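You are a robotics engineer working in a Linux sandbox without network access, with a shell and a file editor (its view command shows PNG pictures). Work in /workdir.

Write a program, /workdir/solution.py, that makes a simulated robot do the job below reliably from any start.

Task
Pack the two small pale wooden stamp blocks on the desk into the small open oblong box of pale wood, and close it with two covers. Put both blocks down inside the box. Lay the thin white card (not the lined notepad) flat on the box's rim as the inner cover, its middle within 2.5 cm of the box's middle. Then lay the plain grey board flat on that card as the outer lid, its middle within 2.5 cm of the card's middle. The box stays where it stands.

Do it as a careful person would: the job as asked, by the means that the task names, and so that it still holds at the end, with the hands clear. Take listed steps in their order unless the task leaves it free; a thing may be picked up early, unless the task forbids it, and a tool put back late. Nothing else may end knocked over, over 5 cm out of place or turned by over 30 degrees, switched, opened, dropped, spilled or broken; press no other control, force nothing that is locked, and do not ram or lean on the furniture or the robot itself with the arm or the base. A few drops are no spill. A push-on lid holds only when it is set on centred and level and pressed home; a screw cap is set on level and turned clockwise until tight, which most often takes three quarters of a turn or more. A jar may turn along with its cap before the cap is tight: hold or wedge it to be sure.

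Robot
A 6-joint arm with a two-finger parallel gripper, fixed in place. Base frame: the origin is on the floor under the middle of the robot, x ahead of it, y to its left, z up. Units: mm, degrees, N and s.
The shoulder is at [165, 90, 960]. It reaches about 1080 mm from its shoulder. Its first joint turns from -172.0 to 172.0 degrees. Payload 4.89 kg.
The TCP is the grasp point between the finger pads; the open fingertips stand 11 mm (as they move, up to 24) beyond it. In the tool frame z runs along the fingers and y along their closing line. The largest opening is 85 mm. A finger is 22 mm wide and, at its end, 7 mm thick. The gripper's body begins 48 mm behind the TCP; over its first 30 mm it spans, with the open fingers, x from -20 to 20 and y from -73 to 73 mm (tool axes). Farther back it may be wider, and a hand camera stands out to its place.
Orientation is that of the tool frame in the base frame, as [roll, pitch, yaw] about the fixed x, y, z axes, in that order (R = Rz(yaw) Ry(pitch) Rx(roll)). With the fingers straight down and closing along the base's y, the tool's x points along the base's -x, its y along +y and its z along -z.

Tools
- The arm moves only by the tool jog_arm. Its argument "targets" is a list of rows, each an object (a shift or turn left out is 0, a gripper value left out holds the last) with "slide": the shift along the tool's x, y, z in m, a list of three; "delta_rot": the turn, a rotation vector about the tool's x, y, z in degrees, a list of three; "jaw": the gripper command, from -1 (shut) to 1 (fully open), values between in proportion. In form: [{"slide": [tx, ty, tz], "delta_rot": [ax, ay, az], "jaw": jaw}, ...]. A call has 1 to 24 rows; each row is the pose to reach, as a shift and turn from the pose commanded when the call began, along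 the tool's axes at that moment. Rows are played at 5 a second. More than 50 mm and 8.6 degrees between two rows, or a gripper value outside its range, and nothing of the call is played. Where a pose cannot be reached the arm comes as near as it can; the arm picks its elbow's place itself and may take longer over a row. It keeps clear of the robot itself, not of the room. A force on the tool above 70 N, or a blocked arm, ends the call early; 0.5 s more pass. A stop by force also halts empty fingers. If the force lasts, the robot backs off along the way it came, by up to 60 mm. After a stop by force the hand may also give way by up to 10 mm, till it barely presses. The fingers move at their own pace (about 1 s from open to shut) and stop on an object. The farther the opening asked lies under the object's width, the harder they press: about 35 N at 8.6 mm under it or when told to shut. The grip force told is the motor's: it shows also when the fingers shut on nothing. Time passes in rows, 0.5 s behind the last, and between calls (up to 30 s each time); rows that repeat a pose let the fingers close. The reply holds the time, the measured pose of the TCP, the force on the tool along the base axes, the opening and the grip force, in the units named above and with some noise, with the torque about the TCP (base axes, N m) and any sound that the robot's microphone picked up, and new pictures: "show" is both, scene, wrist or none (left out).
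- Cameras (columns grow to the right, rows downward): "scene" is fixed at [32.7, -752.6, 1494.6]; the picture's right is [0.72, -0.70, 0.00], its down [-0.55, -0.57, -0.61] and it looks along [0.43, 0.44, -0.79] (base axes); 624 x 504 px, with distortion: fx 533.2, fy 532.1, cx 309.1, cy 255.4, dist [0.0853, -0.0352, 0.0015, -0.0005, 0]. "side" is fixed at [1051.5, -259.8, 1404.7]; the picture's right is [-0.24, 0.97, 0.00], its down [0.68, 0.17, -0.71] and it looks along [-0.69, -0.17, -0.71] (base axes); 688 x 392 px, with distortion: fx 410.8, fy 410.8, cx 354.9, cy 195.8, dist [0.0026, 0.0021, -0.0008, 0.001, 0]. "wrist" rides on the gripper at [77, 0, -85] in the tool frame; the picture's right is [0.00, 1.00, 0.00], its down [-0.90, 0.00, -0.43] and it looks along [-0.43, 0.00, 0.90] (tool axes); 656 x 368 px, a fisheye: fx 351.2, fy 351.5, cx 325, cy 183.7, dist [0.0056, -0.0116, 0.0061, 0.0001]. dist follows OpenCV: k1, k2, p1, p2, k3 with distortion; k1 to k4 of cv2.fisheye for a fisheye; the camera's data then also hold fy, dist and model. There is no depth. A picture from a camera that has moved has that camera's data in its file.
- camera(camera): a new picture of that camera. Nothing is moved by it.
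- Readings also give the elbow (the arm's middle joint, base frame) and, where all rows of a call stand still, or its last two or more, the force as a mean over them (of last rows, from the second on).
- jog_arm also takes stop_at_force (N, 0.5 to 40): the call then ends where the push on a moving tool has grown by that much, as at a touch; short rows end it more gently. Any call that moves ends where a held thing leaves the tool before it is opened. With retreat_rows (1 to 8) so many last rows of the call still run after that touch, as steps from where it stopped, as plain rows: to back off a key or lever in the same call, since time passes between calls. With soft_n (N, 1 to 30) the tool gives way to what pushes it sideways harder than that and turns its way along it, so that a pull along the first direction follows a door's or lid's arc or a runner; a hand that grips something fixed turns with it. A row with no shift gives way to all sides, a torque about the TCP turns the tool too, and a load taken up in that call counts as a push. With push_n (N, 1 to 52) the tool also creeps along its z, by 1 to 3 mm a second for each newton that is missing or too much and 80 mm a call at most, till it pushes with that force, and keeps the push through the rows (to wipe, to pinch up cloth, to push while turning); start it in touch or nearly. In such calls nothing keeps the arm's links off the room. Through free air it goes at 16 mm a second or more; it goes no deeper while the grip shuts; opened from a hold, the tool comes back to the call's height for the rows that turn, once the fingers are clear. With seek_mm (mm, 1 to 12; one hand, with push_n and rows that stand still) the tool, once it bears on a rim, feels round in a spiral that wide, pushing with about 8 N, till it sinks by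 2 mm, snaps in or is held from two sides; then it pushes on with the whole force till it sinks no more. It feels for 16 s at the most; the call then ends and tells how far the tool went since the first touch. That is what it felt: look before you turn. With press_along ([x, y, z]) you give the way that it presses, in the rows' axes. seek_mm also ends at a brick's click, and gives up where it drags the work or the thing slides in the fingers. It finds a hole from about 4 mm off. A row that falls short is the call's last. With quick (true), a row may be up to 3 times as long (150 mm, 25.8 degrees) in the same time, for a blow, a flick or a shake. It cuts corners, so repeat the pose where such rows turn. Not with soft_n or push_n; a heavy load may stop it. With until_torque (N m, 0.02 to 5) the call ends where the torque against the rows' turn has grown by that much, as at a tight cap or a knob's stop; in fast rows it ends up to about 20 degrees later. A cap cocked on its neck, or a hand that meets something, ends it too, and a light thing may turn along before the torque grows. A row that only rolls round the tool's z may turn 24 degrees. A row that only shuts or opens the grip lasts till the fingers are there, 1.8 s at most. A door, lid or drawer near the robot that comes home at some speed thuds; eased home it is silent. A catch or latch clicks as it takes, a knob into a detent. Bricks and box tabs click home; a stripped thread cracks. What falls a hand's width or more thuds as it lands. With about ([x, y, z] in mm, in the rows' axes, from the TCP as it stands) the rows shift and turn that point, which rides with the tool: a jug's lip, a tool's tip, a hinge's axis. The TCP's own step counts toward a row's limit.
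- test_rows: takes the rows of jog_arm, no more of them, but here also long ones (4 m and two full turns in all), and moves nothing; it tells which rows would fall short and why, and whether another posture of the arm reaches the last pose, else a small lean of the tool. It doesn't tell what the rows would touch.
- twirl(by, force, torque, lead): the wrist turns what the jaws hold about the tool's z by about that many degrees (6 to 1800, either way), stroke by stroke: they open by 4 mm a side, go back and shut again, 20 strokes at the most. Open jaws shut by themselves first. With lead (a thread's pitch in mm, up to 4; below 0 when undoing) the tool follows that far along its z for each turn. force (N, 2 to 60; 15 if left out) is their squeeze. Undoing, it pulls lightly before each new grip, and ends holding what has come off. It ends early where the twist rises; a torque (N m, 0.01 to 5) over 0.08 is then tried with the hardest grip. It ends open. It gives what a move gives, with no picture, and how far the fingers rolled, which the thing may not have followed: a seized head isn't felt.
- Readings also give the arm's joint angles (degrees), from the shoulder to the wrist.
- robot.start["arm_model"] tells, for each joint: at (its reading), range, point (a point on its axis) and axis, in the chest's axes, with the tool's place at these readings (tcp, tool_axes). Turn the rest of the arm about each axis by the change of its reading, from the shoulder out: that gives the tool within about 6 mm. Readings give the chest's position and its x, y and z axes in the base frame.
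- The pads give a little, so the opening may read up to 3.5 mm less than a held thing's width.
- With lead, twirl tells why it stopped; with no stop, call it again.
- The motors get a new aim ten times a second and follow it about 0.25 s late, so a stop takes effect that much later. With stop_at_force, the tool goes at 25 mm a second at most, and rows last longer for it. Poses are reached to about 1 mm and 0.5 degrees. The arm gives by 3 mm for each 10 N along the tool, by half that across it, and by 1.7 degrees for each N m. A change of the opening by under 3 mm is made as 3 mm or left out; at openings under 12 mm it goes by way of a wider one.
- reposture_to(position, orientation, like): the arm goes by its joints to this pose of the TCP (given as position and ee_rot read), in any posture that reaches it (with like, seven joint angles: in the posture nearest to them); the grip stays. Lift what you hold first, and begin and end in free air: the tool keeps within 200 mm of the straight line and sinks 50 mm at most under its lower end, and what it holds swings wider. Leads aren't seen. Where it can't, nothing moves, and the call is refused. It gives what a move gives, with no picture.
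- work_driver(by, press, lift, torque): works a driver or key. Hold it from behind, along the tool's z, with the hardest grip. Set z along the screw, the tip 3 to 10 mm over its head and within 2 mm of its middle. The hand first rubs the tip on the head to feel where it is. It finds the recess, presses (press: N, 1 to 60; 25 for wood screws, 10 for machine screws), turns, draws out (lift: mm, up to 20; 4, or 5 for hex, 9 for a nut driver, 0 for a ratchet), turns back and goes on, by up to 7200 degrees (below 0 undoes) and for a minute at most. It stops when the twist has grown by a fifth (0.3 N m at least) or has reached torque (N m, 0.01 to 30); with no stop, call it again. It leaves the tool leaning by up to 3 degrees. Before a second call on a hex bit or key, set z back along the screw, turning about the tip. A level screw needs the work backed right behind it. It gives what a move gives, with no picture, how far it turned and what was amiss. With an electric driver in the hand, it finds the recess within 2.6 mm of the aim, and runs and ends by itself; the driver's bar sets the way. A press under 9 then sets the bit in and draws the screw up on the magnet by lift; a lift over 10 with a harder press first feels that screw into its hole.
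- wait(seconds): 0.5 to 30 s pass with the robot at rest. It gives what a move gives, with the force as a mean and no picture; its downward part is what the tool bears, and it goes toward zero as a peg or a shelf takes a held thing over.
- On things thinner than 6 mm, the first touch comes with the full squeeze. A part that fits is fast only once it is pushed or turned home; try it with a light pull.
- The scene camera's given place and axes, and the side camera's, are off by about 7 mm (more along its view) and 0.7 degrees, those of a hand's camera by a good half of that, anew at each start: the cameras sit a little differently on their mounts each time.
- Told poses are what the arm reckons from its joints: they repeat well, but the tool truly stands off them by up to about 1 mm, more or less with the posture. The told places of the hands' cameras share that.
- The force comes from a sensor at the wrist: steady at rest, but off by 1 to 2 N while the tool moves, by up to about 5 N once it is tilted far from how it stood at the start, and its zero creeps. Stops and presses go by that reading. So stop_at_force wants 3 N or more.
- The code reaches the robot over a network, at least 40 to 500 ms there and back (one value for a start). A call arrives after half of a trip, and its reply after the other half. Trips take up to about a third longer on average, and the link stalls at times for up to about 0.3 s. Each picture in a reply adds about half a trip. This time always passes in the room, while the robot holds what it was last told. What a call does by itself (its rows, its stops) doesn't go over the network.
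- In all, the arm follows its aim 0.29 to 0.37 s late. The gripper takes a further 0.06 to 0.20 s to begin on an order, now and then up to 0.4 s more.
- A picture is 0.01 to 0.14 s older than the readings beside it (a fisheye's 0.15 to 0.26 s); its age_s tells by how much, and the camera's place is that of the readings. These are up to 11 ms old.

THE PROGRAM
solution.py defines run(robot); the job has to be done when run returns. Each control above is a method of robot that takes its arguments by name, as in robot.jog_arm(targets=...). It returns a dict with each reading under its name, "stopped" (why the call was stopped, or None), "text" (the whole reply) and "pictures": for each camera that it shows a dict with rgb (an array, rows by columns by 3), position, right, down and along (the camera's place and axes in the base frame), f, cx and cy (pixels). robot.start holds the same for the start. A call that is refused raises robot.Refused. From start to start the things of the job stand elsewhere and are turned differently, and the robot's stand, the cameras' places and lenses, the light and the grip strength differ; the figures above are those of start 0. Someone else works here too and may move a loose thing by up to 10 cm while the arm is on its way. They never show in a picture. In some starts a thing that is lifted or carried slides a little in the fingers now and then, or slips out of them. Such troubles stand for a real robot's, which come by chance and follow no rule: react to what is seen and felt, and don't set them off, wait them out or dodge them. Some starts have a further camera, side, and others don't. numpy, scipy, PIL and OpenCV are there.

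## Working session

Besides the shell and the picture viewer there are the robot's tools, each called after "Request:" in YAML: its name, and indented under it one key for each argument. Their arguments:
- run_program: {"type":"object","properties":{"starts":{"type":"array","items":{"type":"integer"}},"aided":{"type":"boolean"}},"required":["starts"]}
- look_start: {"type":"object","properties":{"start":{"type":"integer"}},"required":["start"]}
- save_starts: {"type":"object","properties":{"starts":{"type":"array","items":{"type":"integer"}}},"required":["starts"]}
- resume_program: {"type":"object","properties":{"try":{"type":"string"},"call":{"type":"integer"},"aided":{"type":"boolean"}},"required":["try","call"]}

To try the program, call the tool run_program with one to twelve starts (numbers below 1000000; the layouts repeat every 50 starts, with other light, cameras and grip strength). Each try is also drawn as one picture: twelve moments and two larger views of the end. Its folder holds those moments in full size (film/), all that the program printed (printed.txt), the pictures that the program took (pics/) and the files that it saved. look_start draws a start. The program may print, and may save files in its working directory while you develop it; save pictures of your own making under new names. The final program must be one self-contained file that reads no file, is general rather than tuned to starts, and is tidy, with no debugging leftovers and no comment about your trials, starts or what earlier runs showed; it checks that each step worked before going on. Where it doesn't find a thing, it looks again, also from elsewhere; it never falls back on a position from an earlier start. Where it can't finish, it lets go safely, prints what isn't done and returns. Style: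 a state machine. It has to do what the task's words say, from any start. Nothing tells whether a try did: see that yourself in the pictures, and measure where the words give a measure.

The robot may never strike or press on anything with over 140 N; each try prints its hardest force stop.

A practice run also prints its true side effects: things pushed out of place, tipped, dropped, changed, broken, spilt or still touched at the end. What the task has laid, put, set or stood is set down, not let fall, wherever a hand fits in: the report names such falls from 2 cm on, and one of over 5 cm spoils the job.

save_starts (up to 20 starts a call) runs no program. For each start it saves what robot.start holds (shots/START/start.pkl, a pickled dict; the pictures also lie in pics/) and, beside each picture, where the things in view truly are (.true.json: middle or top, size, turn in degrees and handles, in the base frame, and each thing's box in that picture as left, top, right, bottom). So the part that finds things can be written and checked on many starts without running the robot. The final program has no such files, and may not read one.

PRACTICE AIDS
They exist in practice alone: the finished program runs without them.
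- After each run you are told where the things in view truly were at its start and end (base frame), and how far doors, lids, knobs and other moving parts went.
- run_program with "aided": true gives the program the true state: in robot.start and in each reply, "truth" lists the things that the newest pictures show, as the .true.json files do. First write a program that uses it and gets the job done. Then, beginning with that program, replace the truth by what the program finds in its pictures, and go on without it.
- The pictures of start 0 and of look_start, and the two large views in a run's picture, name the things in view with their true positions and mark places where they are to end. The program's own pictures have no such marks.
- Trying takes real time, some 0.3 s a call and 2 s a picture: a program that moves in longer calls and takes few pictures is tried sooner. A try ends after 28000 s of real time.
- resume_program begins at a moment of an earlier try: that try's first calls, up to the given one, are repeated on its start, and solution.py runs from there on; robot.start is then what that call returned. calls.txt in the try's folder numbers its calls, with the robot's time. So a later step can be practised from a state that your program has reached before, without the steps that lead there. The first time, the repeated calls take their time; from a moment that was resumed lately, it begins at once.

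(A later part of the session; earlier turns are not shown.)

```bash
cd /workdir && sed -n 85,127p src/b_hand.py; sed -n 1,182p src/c_vision.py
```

```text
        if load is not None:
            self.spheres = np.vstack([self.spheres, np.column_stack([load, np.zeros(len(load))])])

    def clearance(self, *poses):
        """The least gap to any obstacle over the poses; minus infinity where the arm cannot go."""
        least = np.inf
        for pose in poses:
            joints, links = posture(pose, self.flipped) or (None, None)
            if joints is None or (joints < JOINT_RANGES[:, 0]).any() or (joints > JOINT_RANGES[:, 1]).any():
                return -np.inf
            if self.flipped and (links[-2, 0] < SHOULDER[0] + 275 or -joints[4] > self.most_bend):
                return -np.inf      # the hand would meet the robot itself
            middles = np.vstack([pose.world(self.spheres[:, :3]), links[:, :3]])
            radii = np.concatenate([self.spheres[:, 3], links[:, 3]])
            least = min(least, *((obstacle.distance(middles) - radii).min() for obstacle in self.obstacles))
        return least

    def allows(self, margin, start, goal):
        """Whether the straight way between two poses leaves that margin."""
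        return self.clearance(start) > margin and all(self.clearance(pose) > margin for pose in start.line_to(goal, 15))

    def swing(self, start, goal, step):
        """A straight way on which the wrist's joints turn evenly, and so stay in their ranges."""
        ends = [posture(pose, self.flipped)[0] for pose in (start, goal)]
        turns = [Rotation.from_matrix(tool_axes(ends[0] + (ends[1] - ends[0]) * t)) for t in np.linspace(0, 1, 13)]
        widest = max((one.inv() * two).magnitude() for one, two in zip(turns, turns[1:]))
        count = int(np.ceil(max(np.linalg.norm(goal.place - start.place) / step, np.degrees(widest) * 12 / 7.5, 1)))
        return [Pose(start.place + (goal.place - start.place) * t, tool_axes(ends[0] + (ends[1] - ends[0]) * t))
                for t in np.linspace(0, 1, count + 1)[1:]]

    def route(self, start, goal, inward, step):
        """Poses of a free way: straight if that can be, else higher up, off the desk or farther out."""
        margin = min(np.nan_to_num(self.clearance(start, goal), neginf=4.0) - 1.0, 10.0)
        detours = sorted(product((0, 60, 140, 240), (0, 35, 70, 110, 160, 260), (0, 110)), key=sum)
        for (rise, pull, out), ends in product(detours, ((1, 0), (0, 1), (1, 1))):
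            detour = rise * UP - pull * inward + out * heading(0)
            first, last = start.shifted(detour * ends[0]), goal.shifted(detour * ends[1])
            if self.clearance(first, last) <= margin:
                continue
            way = start.line_to(first, step) + self.swing(first, last, step) + last.line_to(goal, step)
            if self.clearance(*start.through(way, 15)) > margin:
                return way
        return None


# ---------------------------------------------------------------- seeing

MAP_ORIGIN, MAP_STEP, MAP_SIZE = np.array([-200.0, -1100.0]), 1.25, (1000, 700)
SIDE_NORMALS = np.array([[1.0, 0.0], [0.0, 1.0], [-1.0, 0.0], [0.0, -1.0]])
POOR_MATCH, FAIR_MATCH, GOOD_MATCH, SURE_MATCH = 0.5, 0.7, 0.75, 0.9


def paleness(rgb):
    """Near 1 for white and grey, near 0.5 for the desk's cane, in any light."""
    return 1 - (rgb[..., 0] - rgb[..., 2]) / (rgb[..., 0] + 10)


def redness(rgb):
    """From 0 to 1, how much each pixel looks like a stamp's rubber."""
    red, green, blue = cv2.split(cv2.GaussianBlur(rgb, (0, 0), 0.7))
    hue = (red - 2 * green + np.minimum(blue, green)) / (red + 25)
    return ramp(hue - np.median(hue), 0.14, 0.26).astype(np.float32)


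def disc(diameter):
    size = int(diameter / MAP_STEP) // 2 * 2 + 1
    return cv2.getStructuringElement(cv2.MORPH_ELLIPSE, (size, size))


def map_points(z, stride):
    """The middles of the map's cells, taken stride by stride together."""
    columns, rows = np.meshgrid(*(np.arange(0, count, stride) + (stride - 1) / 2 for count in MAP_SIZE))
    return np.dstack([np.dstack([columns, rows]) * MAP_STEP + MAP_ORIGIN, np.full(rows.shape, z)])


class View:
    """A picture of the hand camera, and the same picture laid flat on the desk's plane."""

    def __init__(self, picture, hand_parts):
        self.picture = picture
        self.rgb = np.asarray(picture["rgb"], np.float32)
        self.red = redness(self.rgb)
        self.whitened = self.rgb + self.red[..., None] * (190 - self.rgb)   # rubber counts as pale wood
        self.hand_parts = hand_parts
        self.focal = np.array([picture["f"], picture.get("fy", picture["f"])])
        self.centre = np.array([picture["cx"], picture["cy"]])
        self.lens = np.asarray(picture.get("dist", np.zeros(5)), float)
        self.fisheye = picture.get("model") == "fisheye"
        self.seat(np.zeros(6))

    def seat(self, mount):
        """Correct the told place of the camera by a shift and a turn in its own axes."""
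        told = Rotation.from_matrix([self.picture[axis] for axis in ("right", "down", "along")]).as_matrix()
        self.place = np.asarray(self.picture["position"], float) + mount[:3] @ told
        self.axes = Rotation.from_rotvec(mount[3:], degrees=True).as_matrix() @ told

    def project(self, points):
        local = (points - self.place) @ self.axes.T
        aside = np.hypot(local[..., 0], local[..., 1]) + 1e-9
        angle, k = np.minimum(np.arctan2(aside, local[..., 2]), 1.3), self.lens
        if self.fisheye:
            radius = angle * np.polyval([k[3], k[2], k[1], k[0], 1], angle ** 2)
        else:
            flat = np.tan(np.minimum(angle, 0.95))
            radius = flat * np.polyval([k[4], k[1], k[0], 1], flat ** 2)
        return local[..., :2] * (radius / aside)[..., None] * self.focal + self.centre

    def sample(self, image, points):
        pixels = self.project(points).astype(np.float32)
        flat = pixels.reshape(-1, pixels.shape[-2], 2)
        values = cv2.remap(image, flat, None, cv2.INTER_LINEAR)
        return values.reshape(points.shape[:-1] + image.shape[2:])

    def lay_flat(self, desk):
        """Make the maps: what is in sight, how pale and how bright it is."""
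        self.z = desk.z
        self.sight = np.zeros(self.rgb.shape[:2], np.float32)
        self.sight[3:-3, 3:-3] = 1
        for part in self.hand_parts + ([desk.shade_points()] if desk.shade is not None else []):
            hull = cv2.convexHull(self.project(part).round().astype(np.int32))
            cv2.fillConvexPoly(self.sight, hull, 0)
        self.sight = cv2.erode(self.sight, np.ones((5, 5)))
        coarse = map_points(desk.z, 2)
        self.trim = cv2.resize(under_trim(desk, CARD, coarse).astype(np.uint8), MAP_SIZE) > 0
        pixels = cv2.resize(self.project(coarse).astype(np.float32), MAP_SIZE)
        self.seen = cv2.remap(self.sight, pixels, None, cv2.INTER_LINEAR) > 0.99
        colours = cv2.GaussianBlur(cv2.remap(self.whitened, pixels, None, cv2.INTER_LINEAR), (0, 0), 0.8)
        self.pale = paleness(colours)
        self.plain = cv2.morphologyEx(self.pale, cv2.MORPH_OPEN, disc(7))
        self.bright = np.log(colours[..., 1] + 10)
        self.blue = cv2.blur(colours[..., 2], (5, 5))
        self.rubber = cv2.dilate(cv2.remap(self.red, pixels, None, cv2.INTER_LINEAR), disc(5))
        woven = self.seen & (self.plain < 0.62) & (self.plain > 0.25)
        if woven.sum() < 500:
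            raise Trouble("the desk is not in the picture")
        self.cane = float(np.median(self.plain[woven]))
        _, self.cane_green, self.cane_blue = np.median(colours[woven], 0)
        self.not_cane = ramp(self.plain, self.cane + 0.06, self.cane + 0.16)
        self.tint = self.whitened[..., 2] - (self.cane + 0.03) * self.whitened[..., 0]

    def cell(self, points):
        """Flat indices of the map cells in which points show."""
        drop = (self.place[2] - self.z) / np.maximum(self.place[2] - points[..., 2:], 1.0)
        spot = self.place[:2] + (points[..., :2] - self.place[:2]) * drop
        index = np.clip(np.rint((spot - MAP_ORIGIN) / MAP_STEP), 0, np.array(MAP_SIZE) - 1).astype(np.int32)
        return index[..., 1] * MAP_SIZE[0] + index[..., 0]

    def hull(self, points):
        """The map cells that the convex hull of points covers."""
        rows, columns = np.divmod(self.cell(points), MAP_SIZE[0])
        corners = cv2.convexHull(np.stack([columns, rows], 1).astype(np.int32))
        return cv2.fillConvexPoly(np.zeros(self.seen.shape, np.uint8), corners, 1) > 0

    def free(self, screens):
        """The map cells in sight that no screen hides; of a pit, only the mouth shows."""
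        free = self.seen
        for screen in screens:
            if isinstance(screen, Pit):
                free = free & self.hull(screen.mouth())
            else:
                free = free & ~self.hull(screen.lattice(grow=3.0))
        return free


def outline(shape, poses, foot, eye, count):
    """Points on the four sides of a block's outline as seen from eye, and their outward normals.

    The arrays run over (pose, side, point, xyz).  A side that faces the eye shows its
    lower edge against the ground, any other side its upper edge.
    """
    half = np.array([shape.length, shape.width]) / 2
    along = SIDE_NORMALS[:, ::-1] * (half - min(0.2 * shape.width, 10.0))
    local = (SIDE_NORMALS * half)[:, None] + along[:, None] * np.linspace(-1, 1, count)[:, None]
    spin = spins(-poses[:, 2])
    normals = (SIDE_NORMALS @ spin)[:, :, None]
    points = local[None] @ spin[:, None] + poses[:, None, None, :2]
    facing = ((eye[:2] - points) * normals).sum(-1, keepdims=True) > 0
    rubber = 2.5 if shape is STAMP else 0.0
    points = np.concatenate([points, np.where(facing, foot + rubber, foot + shape.height)], -1)
    return points, np.concatenate([normals, np.zeros_like(normals[..., :1])], -1)


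def under_trim(desk, shape, points):
    """The card is so thin that it cannot be told from the strip along the desk's front."""
    if shape is not CARD or desk.edge_y is None:
        return np.zeros(points.shape[:-1], bool)
    return (np.abs(desk.depth(points) - TRIM_WIDTH / 2) < TRIM_WIDTH / 2 + 3) & (points[..., 2] < desk.z + 10)


def markings(view, sight, shape, poses, foot):
    """From 0 to 1, how well the lettering or the rubber shows on a stamp's top at each pose."""
    def mean(image, alongs, acrosses):
        spots = np.einsum("pij,sj->psi", spins(poses[:, 2]), grid(alongs, acrosses)) + poses[:, None, :2]
        cells = view.cell(np.insert(spots, 2, foot + shape.height, -1))
        return (image.take(cells) * sight.take(cells).all(1, keepdims=True)).mean(1)

    if shape is STAMP:
        line = span(15, 3)
        margin = np.minimum(mean(view.bright, line, [-12]), mean(view.bright, line, [12]))
        middle = mean(view.bright, line, span(3, 3))
        return np.maximum(ramp(margin - middle, 0.02, 0.10) * (middle > 0), mean(view.rubber, line, span(12, 12)))
    line, ends = span(shape.length / 2 - 4, 3), (-shape.length / 2 - 3, shape.length / 2 + 3)
    strips = [mean(view.rubber, line, [side]) - np.maximum(*(mean(view.rubber, [end], [side]) for end in ends))
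              for side in (-10.5, 10.5)]
    return ramp(np.maximum(*strips), 0.1, 0.7)


def rate(views, sights, desk, shape, poses, foot, reach, glimpse=False):
    """From 0 to 1, how well the views show a pale block's outline and face at each pose.

    Three of its sides have to be in sight, for a glimpse two.  A stamp on a cover
    shows little outline, so there its markings count as well.
    """
    evidence, count, face, face_count = np.zeros((4, len(poses), 4))
    middle = np.column_stack([poses[:, :2], np.full(len(poses), foot + shape.height)])[:, None, None]
    for view, sight in zip(views, sights):
        points, normals = outline(shape, poses, foot, view.place, 7)
        up_the_wall = (middle - points) * 0.3 * UP
        inner, outer = view.cell(points - normals * reach + up_the_wall), view.cell(points + normals * reach)
        usable = sight.take(inner) & sight.take(outer) & ~under_trim(desk, shape, points)
        inside = view.pale.take(inner)
        on_cane = ramp(inside - view.plain.take(outer), 0.04, 0.16)
        on_pale = ramp(np.hypot(inside - view.pale.take(outer),
                                0.6 * (view.bright.take(inner) - view.bright.take(outer))), 0.025, 0.10)
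        ground = view.not_cane.take(outer)
```

```bash
cd /workdir && cat src/e_plan.py src/f_arm.py
```

```text
# ---------------------------------------------------------------- planning

MARGIN = 3.0            # the least gap that a plan may leave to anything
LEANS = (0, 8, -8, 14, -14, 20, -20, 25, -25, 30, -30, 35, 39, 43, 46, 49, 52)
APPROACH = 65.0         # how far before its work the hand lines up
CARRY_DEPTH = 110.0     # how far behind the desk's edge a stamp is carried
RELEASE = 5.0           # by how much the jaws open to let a stamp go
SLOT = STAMP.width + RELEASE + 2 * FINGER_THICK + 8.0    # the length of box needed to set a stamp down
TAKE_OPENING = 30.0
OVERHANG, BITE = 26.0, 15.0     # how far a cover is slid over the edge, and how much of it is gripped
SWINGS = (0, 7, -7, 14, -14)    # of the level hand from square to the cover's edge
LONGEST_SLIDE = 150.0           # a cover is looked at again after that far


@dataclass(frozen=True)
class Hold:
    """A thing as it lay when the hand took it, the hand's pose then, and the width between the pads."""
    thing: Thing
    pose: Pose
    width: float

    def load(self):
        return self.pose.local(self.thing.lattice(5))

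    def pose_for(self, goal):
        """The hand's pose that puts the thing in the place of goal."""
        middle = self.thing.point()
        return self.pose.turned(middle, UP, goal.yaw - self.thing.yaw).shifted(goal.point() - middle)

    def tumbled(self):
        """The hold on a tipped stamp after a quarter turn that brings its rubber nearer to the desk."""
        old = self.thing
        new = replace(old, shape=STAMP_ON_SIDE if old.shape is STAMP_ON_BACK else STAMP,
                      yaw=old.yaw + (90 if old.shape is STAMP_ON_END else 0))
        pose = self.pose.turned(old.point(height=old.shape.height / 2), heading(old.yaw), -90)
        return Hold(new, pose.shifted((new.top - old.top) / 2 * UP), self.width)


def fingertips_at(point, axes, opening):
    """The pose that brings the middle of the fingertips' lowest edge to a point."""
    pads = np.vstack([finger_spheres(opening, side)[0][:, :3] for side in (-1, 1)]) @ axes.T
    return Pose(point - pads[pads[:, 2] < pads[:, 2].min() + 0.1].mean(0), axes)


@dataclass(frozen=True)
class Pinch:
    """A way to take a stamp from above."""
    quarter: int            # over which of its four sides the camera stands
    lean: float
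    shift: float = 0.0      # of the fingers from its middle toward that side, as a share of the way
    skew: float = 0.0       # by how much the closing jaws turn the stamp
    play: float = 16.0      # by how much the jaws stand wider than needed
    tumble: bool = False    # whether the hand swings over with the stamp, to right it

    def sizes(self, stamp):
        """The stamp's extent toward the camera and between the jaws."""
        return (stamp.shape.length, stamp.shape.width)[::-1 if self.quarter % 2 else 1]

    def opening(self, stamp):
        skew = np.radians(abs(self.skew))
        return (self.sizes(stamp)[1] + 2 * FINGER_HALF * np.sin(skew)) / np.cos(skew) + self.play

    def hold(self, stamp):
        (length, width), aim = self.sizes(stamp), stamp.yaw + 90 * self.quarter
        axes = hand_down(aim + self.skew, self.lean)
        if self.tumble:
            tips = stamp.point(height=stamp.shape.height / 2) - 1.5 * axes[:, 2]
        else:
            height = 8.0 + FINGER_HALF * abs(axes[2, 0])
            beyond = (STAMP.height - height) * np.tan(np.radians(self.lean))
            tips = stamp.point(height=height) + (self.shift * length / 2 - beyond) * heading(aim)
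        return Hold(moved(stamp, [0, 0, self.skew]), Pose(tips - fingertip(width) * axes[:, 2], axes), width)

    def has_room(self, stamp, obstacles):
        pose = self.hold(stamp).pose
        return Room(obstacles, self.opening(stamp)).allows(MARGIN, pose, pose.back(APPROACH))

    def carried(self, hold):
        return hold.tumbled() if self.tumble else hold


PINCHES = [Pinch(quarter, lean, shift, skew, play) for quarter, lean, shift, (skew, play)
           in product(range(4), LEANS, (0.0, 0.6, 0.85), ((0, 16), (0, 9), (13, 8), (-13, 8), (27, 8), (-27, 8)))
           if (shift < 0.8 or lean > 30) and (abs(skew) < 20 or quarter % 2 == 0)]
TUMBLES = [Pinch(quarter, lean, tumble=True) for quarter, lean in ((3, 45), (1, -45), (3, 36), (1, -54))]


def roll_cost(pose):
    """Small for poses in which the wrist is not turned far."""
    found = posture(pose, False)
    return abs(found[0][5]) / 20 if found else np.inf


def looking_opening(flipped):
    """Open fingers hide least, but a level hand gets about better with them half shut."""
    return TAKE_OPENING if flipped else JAW_OPEN


def viewpoints(scene, thing, distance, flipped):
    """Poses from which the hand camera has a thing in sight, the best first."""
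    room = Room([scene.desk], looking_opening(flipped), flipped=flipped)
    target = thing.point(height=thing.shape.height)
    if flipped:
        hands = [hand_level(scene.desk.yaw + aim, pitch) for aim, pitch in product((-90, -70, -50), (35, 50, 65, 80))]
    else:
        hands = [hand_down(scene.desk.yaw + aim, lean) for aim, lean in product(range(0, 360, 45), (0, 12, 24, 36))]
    ranked = []
    for axes, angle, farther in product(hands, (13.0, 24.0), (0.0, 70.0)):
        sight = axes @ turn([0, -1, 0], angle) @ UP
        pose = Pose(target - (distance + farther) * sight - axes @ CAMERA, axes)
        if room.clearance(pose) > 15:
            corners = thing.lattice(3, grow=10.0) + 5 * UP
            rays = corners + np.linspace(0.1, 1, 12)[:, None, None] * (pose.world(CAMERA) - corners)
            hidden = (scene.desk.distance(rays).min(0) < 0).mean()
            slant = np.degrees(np.arccos(-sight[2]))
            ranked.append((slant + 150 * hidden + farther / 3 + (0 if flipped else roll_cost(pose)), pose))
    return [pose for _, pose in sorted(ranked, key=lambda entry: entry[0])]


def free_spots(scene, near, but=()):
    """Places on the open desk, well away from everything, the nearest first."""
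    desk = scene.desk
    spots = np.array([desk.point(x, depth) for x, depth in grid(np.arange(280, 620, 20), np.arange(70, 230, 20))])
    room = np.min([thing.distance(spots) for thing in scene.things(*but)] + [desk.distance(spots + 150 * UP) - 40], 0)
    cost = np.linalg.norm(spots[:, :2] - near, axis=1) + 10 * np.maximum(75 - room, 0)
    return spots[np.argsort(cost)[:40]]


def free_stretch(box, stamp):
    """The longer of the two stretches that a stamp leaves free along the box: (stamp's end, wall's end)."""
    along = box.local(stamp.point())[0]
    side = 1.0 if along > 0 else -1.0
    return along - side * stamp.reach(heading(box.yaw)), -side * (BOX.length / 2 - BOX_WALL)


def slots(scene):
    """Where a stamp may be let go in the box, and where the hand goes in and out for it; the lowest first.

    The first stamp goes toward the lamp, which leaves the hand the freer end.
    """
    box = scene.box
    if scene.packed:
        face, wall = free_stretch(box, scene.packed[0])
        alongs = [((face + wall) / 2 + shift,) * 2 for shift in (0.0, -3.0 * np.sign(wall))]
    else:
        side = np.copysign(1.0, (scene.desk.shade - box.xy) @ heading(box.yaw)[:2])
        alongs = [(6 * side, 6 * side), (6 * side, -20 * side)]
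    return [[box.point(along, 0, BOX_FLOOR + height) for along in pair] for pair in alongs for height in (0, 3, 6)]


def plan_set_down(scene, hold, places):
    """(goal, entry) for the held stamp at the first of the places that the hand gets to, or None.

    A stamp that is still tipped goes where it can be righted.
    """
    for spot, entry in places:
        if spot[2] > scene.desk.z + 1:
            others, yaws = [Pit(scene.box), *scene.packed], (90, -90)
        else:
            others, yaws = [thing for thing in scene.things() if thing.gap_to(hold.thing) > 0], (90, -90, 0, 180)
        room = Room([scene.desk, *others], hold.width + RELEASE)
        goals = [hold.thing.at(spot, scene.box.yaw + yaw) for yaw in yaws]
        for goal in sorted(goals[:2], key=lambda place: roll_cost(hold.pose_for(place))) + goals[2:]:
            pose, low = hold.pose_for(goal), hold.pose_for(goal.at(entry))
            if (room.allows(MARGIN, pose, pose.shifted(20 * UP))
                    and room.allows(MARGIN, low, low.shifted(APPROACH * UP))
                    and (goal.shape is STAMP or sum(pinch.has_room(goal, room.obstacles) for pinch in TUMBLES) > 1)):
                return goal, entry
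    return None


def plan_stamp(scene, stamp, start, failed):
    """(pinch, goal, entry) for a stamp: into the box if one pinch serves at both ends, else to a free spot.

    A tipped stamp is righted first.  A pinch whose fingers come down where those of
    two failed holds did is the last choice.
    """
    inside, aside, choices = slots(scene), [(spot, spot) for spot in free_spots(scene, stamp.xy, [stamp])], []
    for pinch in PINCHES if stamp.shape is STAMP else PINCHES + TUMBLES:
        hold = pinch.hold(stamp)
        failures = sum(old.thing.gap_to(stamp) < 10 and old.width == hold.width for old in failed) // 2
        cost = abs(pinch.lean) + roll_cost(hold.pose) + 45 * pinch.shift + 3 * abs(pinch.skew) - pinch.play
        choices.append((failures, not pinch.tumble, cost, pinch, aside))
        if stamp.shape is STAMP and hold.width == STAMP.width and not pinch.skew:
            choices.append((failures, False, cost, pinch, inside))
    for *_, pinch, places in sorted(choices, key=lambda choice: choice[:3]):
        if pinch.has_room(stamp, [scene.desk, *scene.things(stamp)]):
            hold, room = pinch.hold(stamp), Room([scene.desk, *scene.things()], pinch.opening(stamp))
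            set_down = plan_set_down(scene, pinch.carried(hold), places)
            if set_down and room.route(start, hold.pose.back(APPROACH), scene.desk.inward, 40.0):
                return pinch, *set_down
    raise Trouble("the hand cannot get at a stamp")


def plan_lift(scene, hold):
    """The corners of the way up with a stamp; from near the desk's edge it leads inward where there is room."""
    desk, room = scene.desk, Room([scene.desk, *scene.things()], hold.width, hold.load())
    free, lifted = hold.pose.back(15.0), hold.pose.back(APPROACH)
    short = CARRY_DEPTH - desk.depth(lifted.place)
    ends = (lifted.shifted(way * desk.inward) for way in np.arange(short, 0.0, -20.0))
    return [free, next((end for end in ends if room.allows(6.0, free, end)), lifted)]


def plan_shove(scene):
    """The poses between which the shut fingers push the packed stamp to the box's end."""
    box, stamp = scene.box, scene.packed[0]
    face, wall = free_stretch(box, stamp)
    side, room = -np.sign(wall), Room([scene.desk, Pit(box)], 0.0)
    last = BOX.length / 2 - BOX_WALL - 3.5 - 2 * stamp.reach(heading(box.yaw)) - FINGER_THICK
    for height, lean, aim, gap in product((8.0, 12.0), LEANS, (90, -90), (7.0, 4.5)):
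        axes = hand_down(box.yaw + aim, lean)
        centred = (FINGER_HALF * np.sign(lean) * axes[0:2, 0] @ heading(box.yaw + aim)[:2]
                   - 20 * np.tan(np.radians(lean))) * heading(box.yaw + aim)
        start, end = (fingertips_at(box.point(along, 0, BOX_FLOOR + height) + centred, axes, 0.0)
                      for along in (face - side * (FINGER_THICK + gap), side * last))
        if room.clearance(end) > MARGIN and room.allows(MARGIN, start, start.shifted(APPROACH * UP)):
            return start, end
    raise Trouble("the fingers cannot get into the box")


def edge_hold(desk, cover, swing):
    """A level hold on a cover from the robot's side, swung by some angle from square to its edge."""
    askew = wrap(cover.yaw - desk.yaw, 90)
    aim = desk.yaw - 90 + (askew if abs(askew) < 15 else 0) + swing
    way, thickness = heading(aim), cover.shape.height
    place = cover.point(height=thickness / 2) - (cover.radius(way) - BITE + fingertip(thickness)) * way
    return Hold(cover, Pose(place, hand_level(aim)), thickness)


def plan_take(scene, cover, others, spare=0.0, swings=SWINGS):
    """A hold by which a level hand gets round the cover's overhang and can lift it; or None."""
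    room = Room([scene.desk, *others], TAKE_OPENING, flipped=True)
    above = np.vstack([cover.lattice(9) + height * UP for height in (0, 25, 50)])
    if all(other.distance(above).min() > 2.0 + spare for other in others if other.top > cover.top + 5):
        for swing in swings:
            hold = edge_hold(scene.desk, cover, swing)
            if room.clearance(hold.pose, hold.pose.back(BITE + 20), hold.pose.shifted(90 * UP)) > 3.5 + spare:
                return hold
    return None


def plan_press(scene, cover, shift):
    """A hold by which two fingertips, well inside the cover's outline, slide it by shift; or None."""
    desk, half = scene.desk, np.array([cover.shape.length, cover.shape.width]) / 2
    for lean, opening, aside, aim in product(LEANS, (60.0, 30.0), (0.0, 25.0), (90, 0, 180, 270)):
        press = cover.point(height=cover.shape.height) + aside * heading(desk.yaw)
        pose = fingertips_at(press, hand_down(desk.yaw + aim, lean), opening)
        tips = pose.world(grid([-FINGER_HALF, FINGER_HALF], [-opening / 2 - 7, opening / 2 + 7], [fingertip(opening)]))
        if (np.abs(cover.local(tips)[:, :2]) < half - 15).all() and desk.depth(tips + shift).min() > 5:
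            way = [pose.shifted(height * UP + part * shift) for height, part in grid((10, APPROACH), np.arange(6) / 5)]
            if Room([desk, *scene.things(cover)], opening).clearance(*way) > 8.0:
                return Hold(cover, pose, opening)
    return None


def plan_slide(scene, cover):
    """(hold, shift) for the next straight stretch on a cover's way to a place where it can be taken."""
    desk, others = scene.desk, scene.things(cover)

    def gap(spot):
        rim = cover.at(spot).lattice(9)
        return min(desk.distance(rim + 30 * UP).min() - 10, *(other.distance(rim).min() for other in others))

    def station_cost(spot):
        """Squarer holds and smaller overhangs cost less; a spot that will not do costs infinitely much."""
        for swing in SWINGS if gap(spot) > 12 else ():
            if all(plan_take(scene, cover.at(spot + error * heading(desk.yaw)), others, 3.0, [swing])
                   for error in (-12, 12)):
                return 12 * abs(swing) - 3 * desk.depth(spot)
        return np.inf

    def is_free(way):
        return all(gap(spot) > least for one, two in zip(way, way[1:])
                   for spot in np.linspace(one, two, int(np.linalg.norm(two - one) / 12) + 2))

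    def length(way):
        return np.linalg.norm(np.diff(way, axis=0), axis=1).sum() + 30 * len(way)

    depths = np.arange(cover.radius(desk.inward) - OVERHANG, 24.0, -6.5)
    stations = [desk.point(x, depth) for x, depth in product((cover.x, *range(285, 800, 15)), depths)]
    corners = [[]] + [[desk.point(x, depth)] for x, depth in grid(np.arange(200, 700, 40), np.arange(90, 260, 30))]
    ways = [(cost, [cover.point(), *corner, station]) for station in stations
            if (cost := station_cost(station)) < np.inf for corner in corners]
    least = min(gap(cover.point()) - 1.5, 8.0)
    ways = (way for _, way in sorted(ways, key=lambda entry: entry[0] + length(entry[1]))[:900])
    for way in islice(filter(is_free, ways), 30):
        shift = way[1] - way[0]
        shift /= np.ceil(np.linalg.norm(shift) / LONGEST_SLIDE + 1e-6)
        hold = plan_press(scene, cover, shift)
        if hold:
            return hold, shift
    raise Trouble(f"there is no way to slide the {cover.shape.name} to the edge")


def pose_over_box(scene, hold, goal, pitch):
    """(pose, opening) that holds a cover just over its goal, tipped by pitch about its support's far edge; or None.

    At that opening the lower finger is free of the cover once it lies flat.
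    """
    support, level = scene.support(goal.shape), hold.pose_for(goal).shifted(1.5 * UP)
    way = level.axes[:, 2]
    far_edge = support.point(height=support.shape.height + 1.5) + support.reach(way) * way
    pose = level.turned(far_edge, np.cross(UP, way), pitch)
    raised = ((far_edge - goal.point()) @ way + goal.radius(way)) * np.sin(np.radians(pitch))
    opening = min(hold.width + 14 + 2 * raised, JAW_OPEN)
    obstacles = [scene.desk, *scene.things(hold.thing)]
    if (Room(obstacles, hold.width, flipped=True).clearance(pose, pose.shifted(30 * UP)) > MARGIN
            and Room([scene.desk], hold.width, hold.load(), True).clearance(pose) > MARGIN
            and Room(obstacles, opening, flipped=True).clearance(pose, pose.shifted(-40 * way)) > MARGIN):
        return pose, opening
    return None


def plan_lay(scene, hold):
    """(pose, opening, goal) to lay the held cover as square, level and central as the hand can.

    The card lies along the box and the board across it, a little toward the hand:
    that leaves the lower finger room beside what bears them.
    """
    cover, support = hold.thing, scene.support(hold.thing.shape)
    aim = bearing(hold.pose.axes[:, 2])
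    spin = wrap(support.yaw + (90 if cover.shape is BOARD else 0) - cover.yaw, 180)
    for askew, pitch, short in sorted(product(span(88, 4), range(0, 28, 3), (5, 9, 13)),
                                      key=lambda choice: abs(choice[0]) + choice[1] + 3 * choice[2]):
        middle = support.point(height=support.shape.height) - short * heading(aim + spin + askew)
        goal = cover.at(middle, cover.yaw + spin + askew)
        found = pose_over_box(scene, hold, goal, pitch)
        if found:
            return *found, goal
    raise Trouble(f"the hand cannot bring the {cover.shape.name} over the box")


def plan_retake(scene, cover):
    """(hold, pose, opening) to take a cover off the box again."""
    for swing, pitch in product(SWINGS, range(0, 16, 3)):
        hold = edge_hold(scene.desk, cover, swing)
        found = pose_over_box(scene, hold, cover, pitch)
        if found:
            return hold, *found
    raise Trouble(f"the {cover.shape.name} lies off the middle, where the hand cannot take it")


# ---------------------------------------------------------------- moving

ROWS = 23       # poses in one call; the last one is repeated to let the arm settle


class Arm:
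    """Moves the TCP through poses that are given in the base frame."""

    def __init__(self, robot):
        self.robot = robot
        self.read(robot.start)

    def read(self, reply):
        self.pose = Pose(np.array(reply["position"], float),
                         Rotation.from_euler("xyz", reply["ee_rot"], degrees=True).as_matrix())
        self.opening = float(np.clip(reply["grip_width"], 0.0, JAW_OPEN))
        self.flipped = reply["joint angles"][5] < 0
        return reply["stopped"]

    def play(self, poses, opening=None, **options):
        """Go through the poses and tell why the arm stopped early, if it did."""
        jaw = {} if opening is None else {"jaw": float(2 * opening / JAW_OPEN - 1)}
        for first in range(0, len(poses), ROWS):
            part = poses[first:first + ROWS]
            ways = [self.pose.way_to(pose) for pose in part + part[-1:]]
            rows = [{"slide": (shift / 1000).tolist(), "delta_rot": spin.tolist(), **jaw} for shift, spin in ways]
            stopped = self.read(self.robot.jog_arm(targets=rows, **options))
            if stopped:
                return stopped
            shift, spin = self.pose.way_to(part[-1])
            if np.linalg.norm(shift) > 10 or np.linalg.norm(spin) > 4:
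                raise Trouble("the arm fell short of a pose")
        return None

    def follow(self, poses, opening=None, **options):
        stopped = self.play(poses, opening, **options)
        if stopped:
            raise Trouble(f"the arm was stopped: {stopped}")

    def move(self, goal, step=20.0, opening=None):
        self.follow(self.pose.line_to(goal, step), opening)

    def feel(self, goal, step, force=4.0):
        """Go straight on until the hand touches something; tell how far short of the goal it is."""
        self.play(self.pose.line_to(goal, step), stop_at_force=force)
        return float(np.linalg.norm(goal.place - self.pose.place))

    def slide(self, shift, force):
        """Go level while pressing down."""
        way = [self.pose] * 3 + self.pose.line_to(self.pose.shifted(shift), 6.0)
        for first in range(0, len(way), ROWS):
            level = [pose.shifted((self.pose.place[2] - pose.place[2]) * UP) for pose in way[first:first + ROWS]]
            self.follow(level, push_n=force, press_along=(-UP @ self.pose.axes).tolist())

    def grip(self, opening):
        self.play([self.pose], opening)

    def holds(self, width):
        """Shut the jaws, and tell whether they stop on something that wide."""
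        self.grip(0.0)
        return max(width - 4.0, 0.4 * width) <= self.opening + 0.01 <= width + 2.5

    def reposture(self, goal, flipped):
        joints = np.insert(posture(goal, flipped)[0], 2, 0.0)
        orientation = Rotation.from_matrix(goal.axes).as_euler("xyz", degrees=True).tolist()
        self.read(self.robot.reposture_to(position=goal.place.tolist(), orientation=orientation, like=joints.tolist()))
        if self.flipped != flipped:
            raise Trouble("the wrist did not turn over")

    def view(self, load=None):
        picture = self.robot.camera(camera="wrist")["pictures"]["wrist"]
        return View(picture, hand_outlines(self.pose, self.opening) + ([] if load is None else [self.pose.world(load)]))
```

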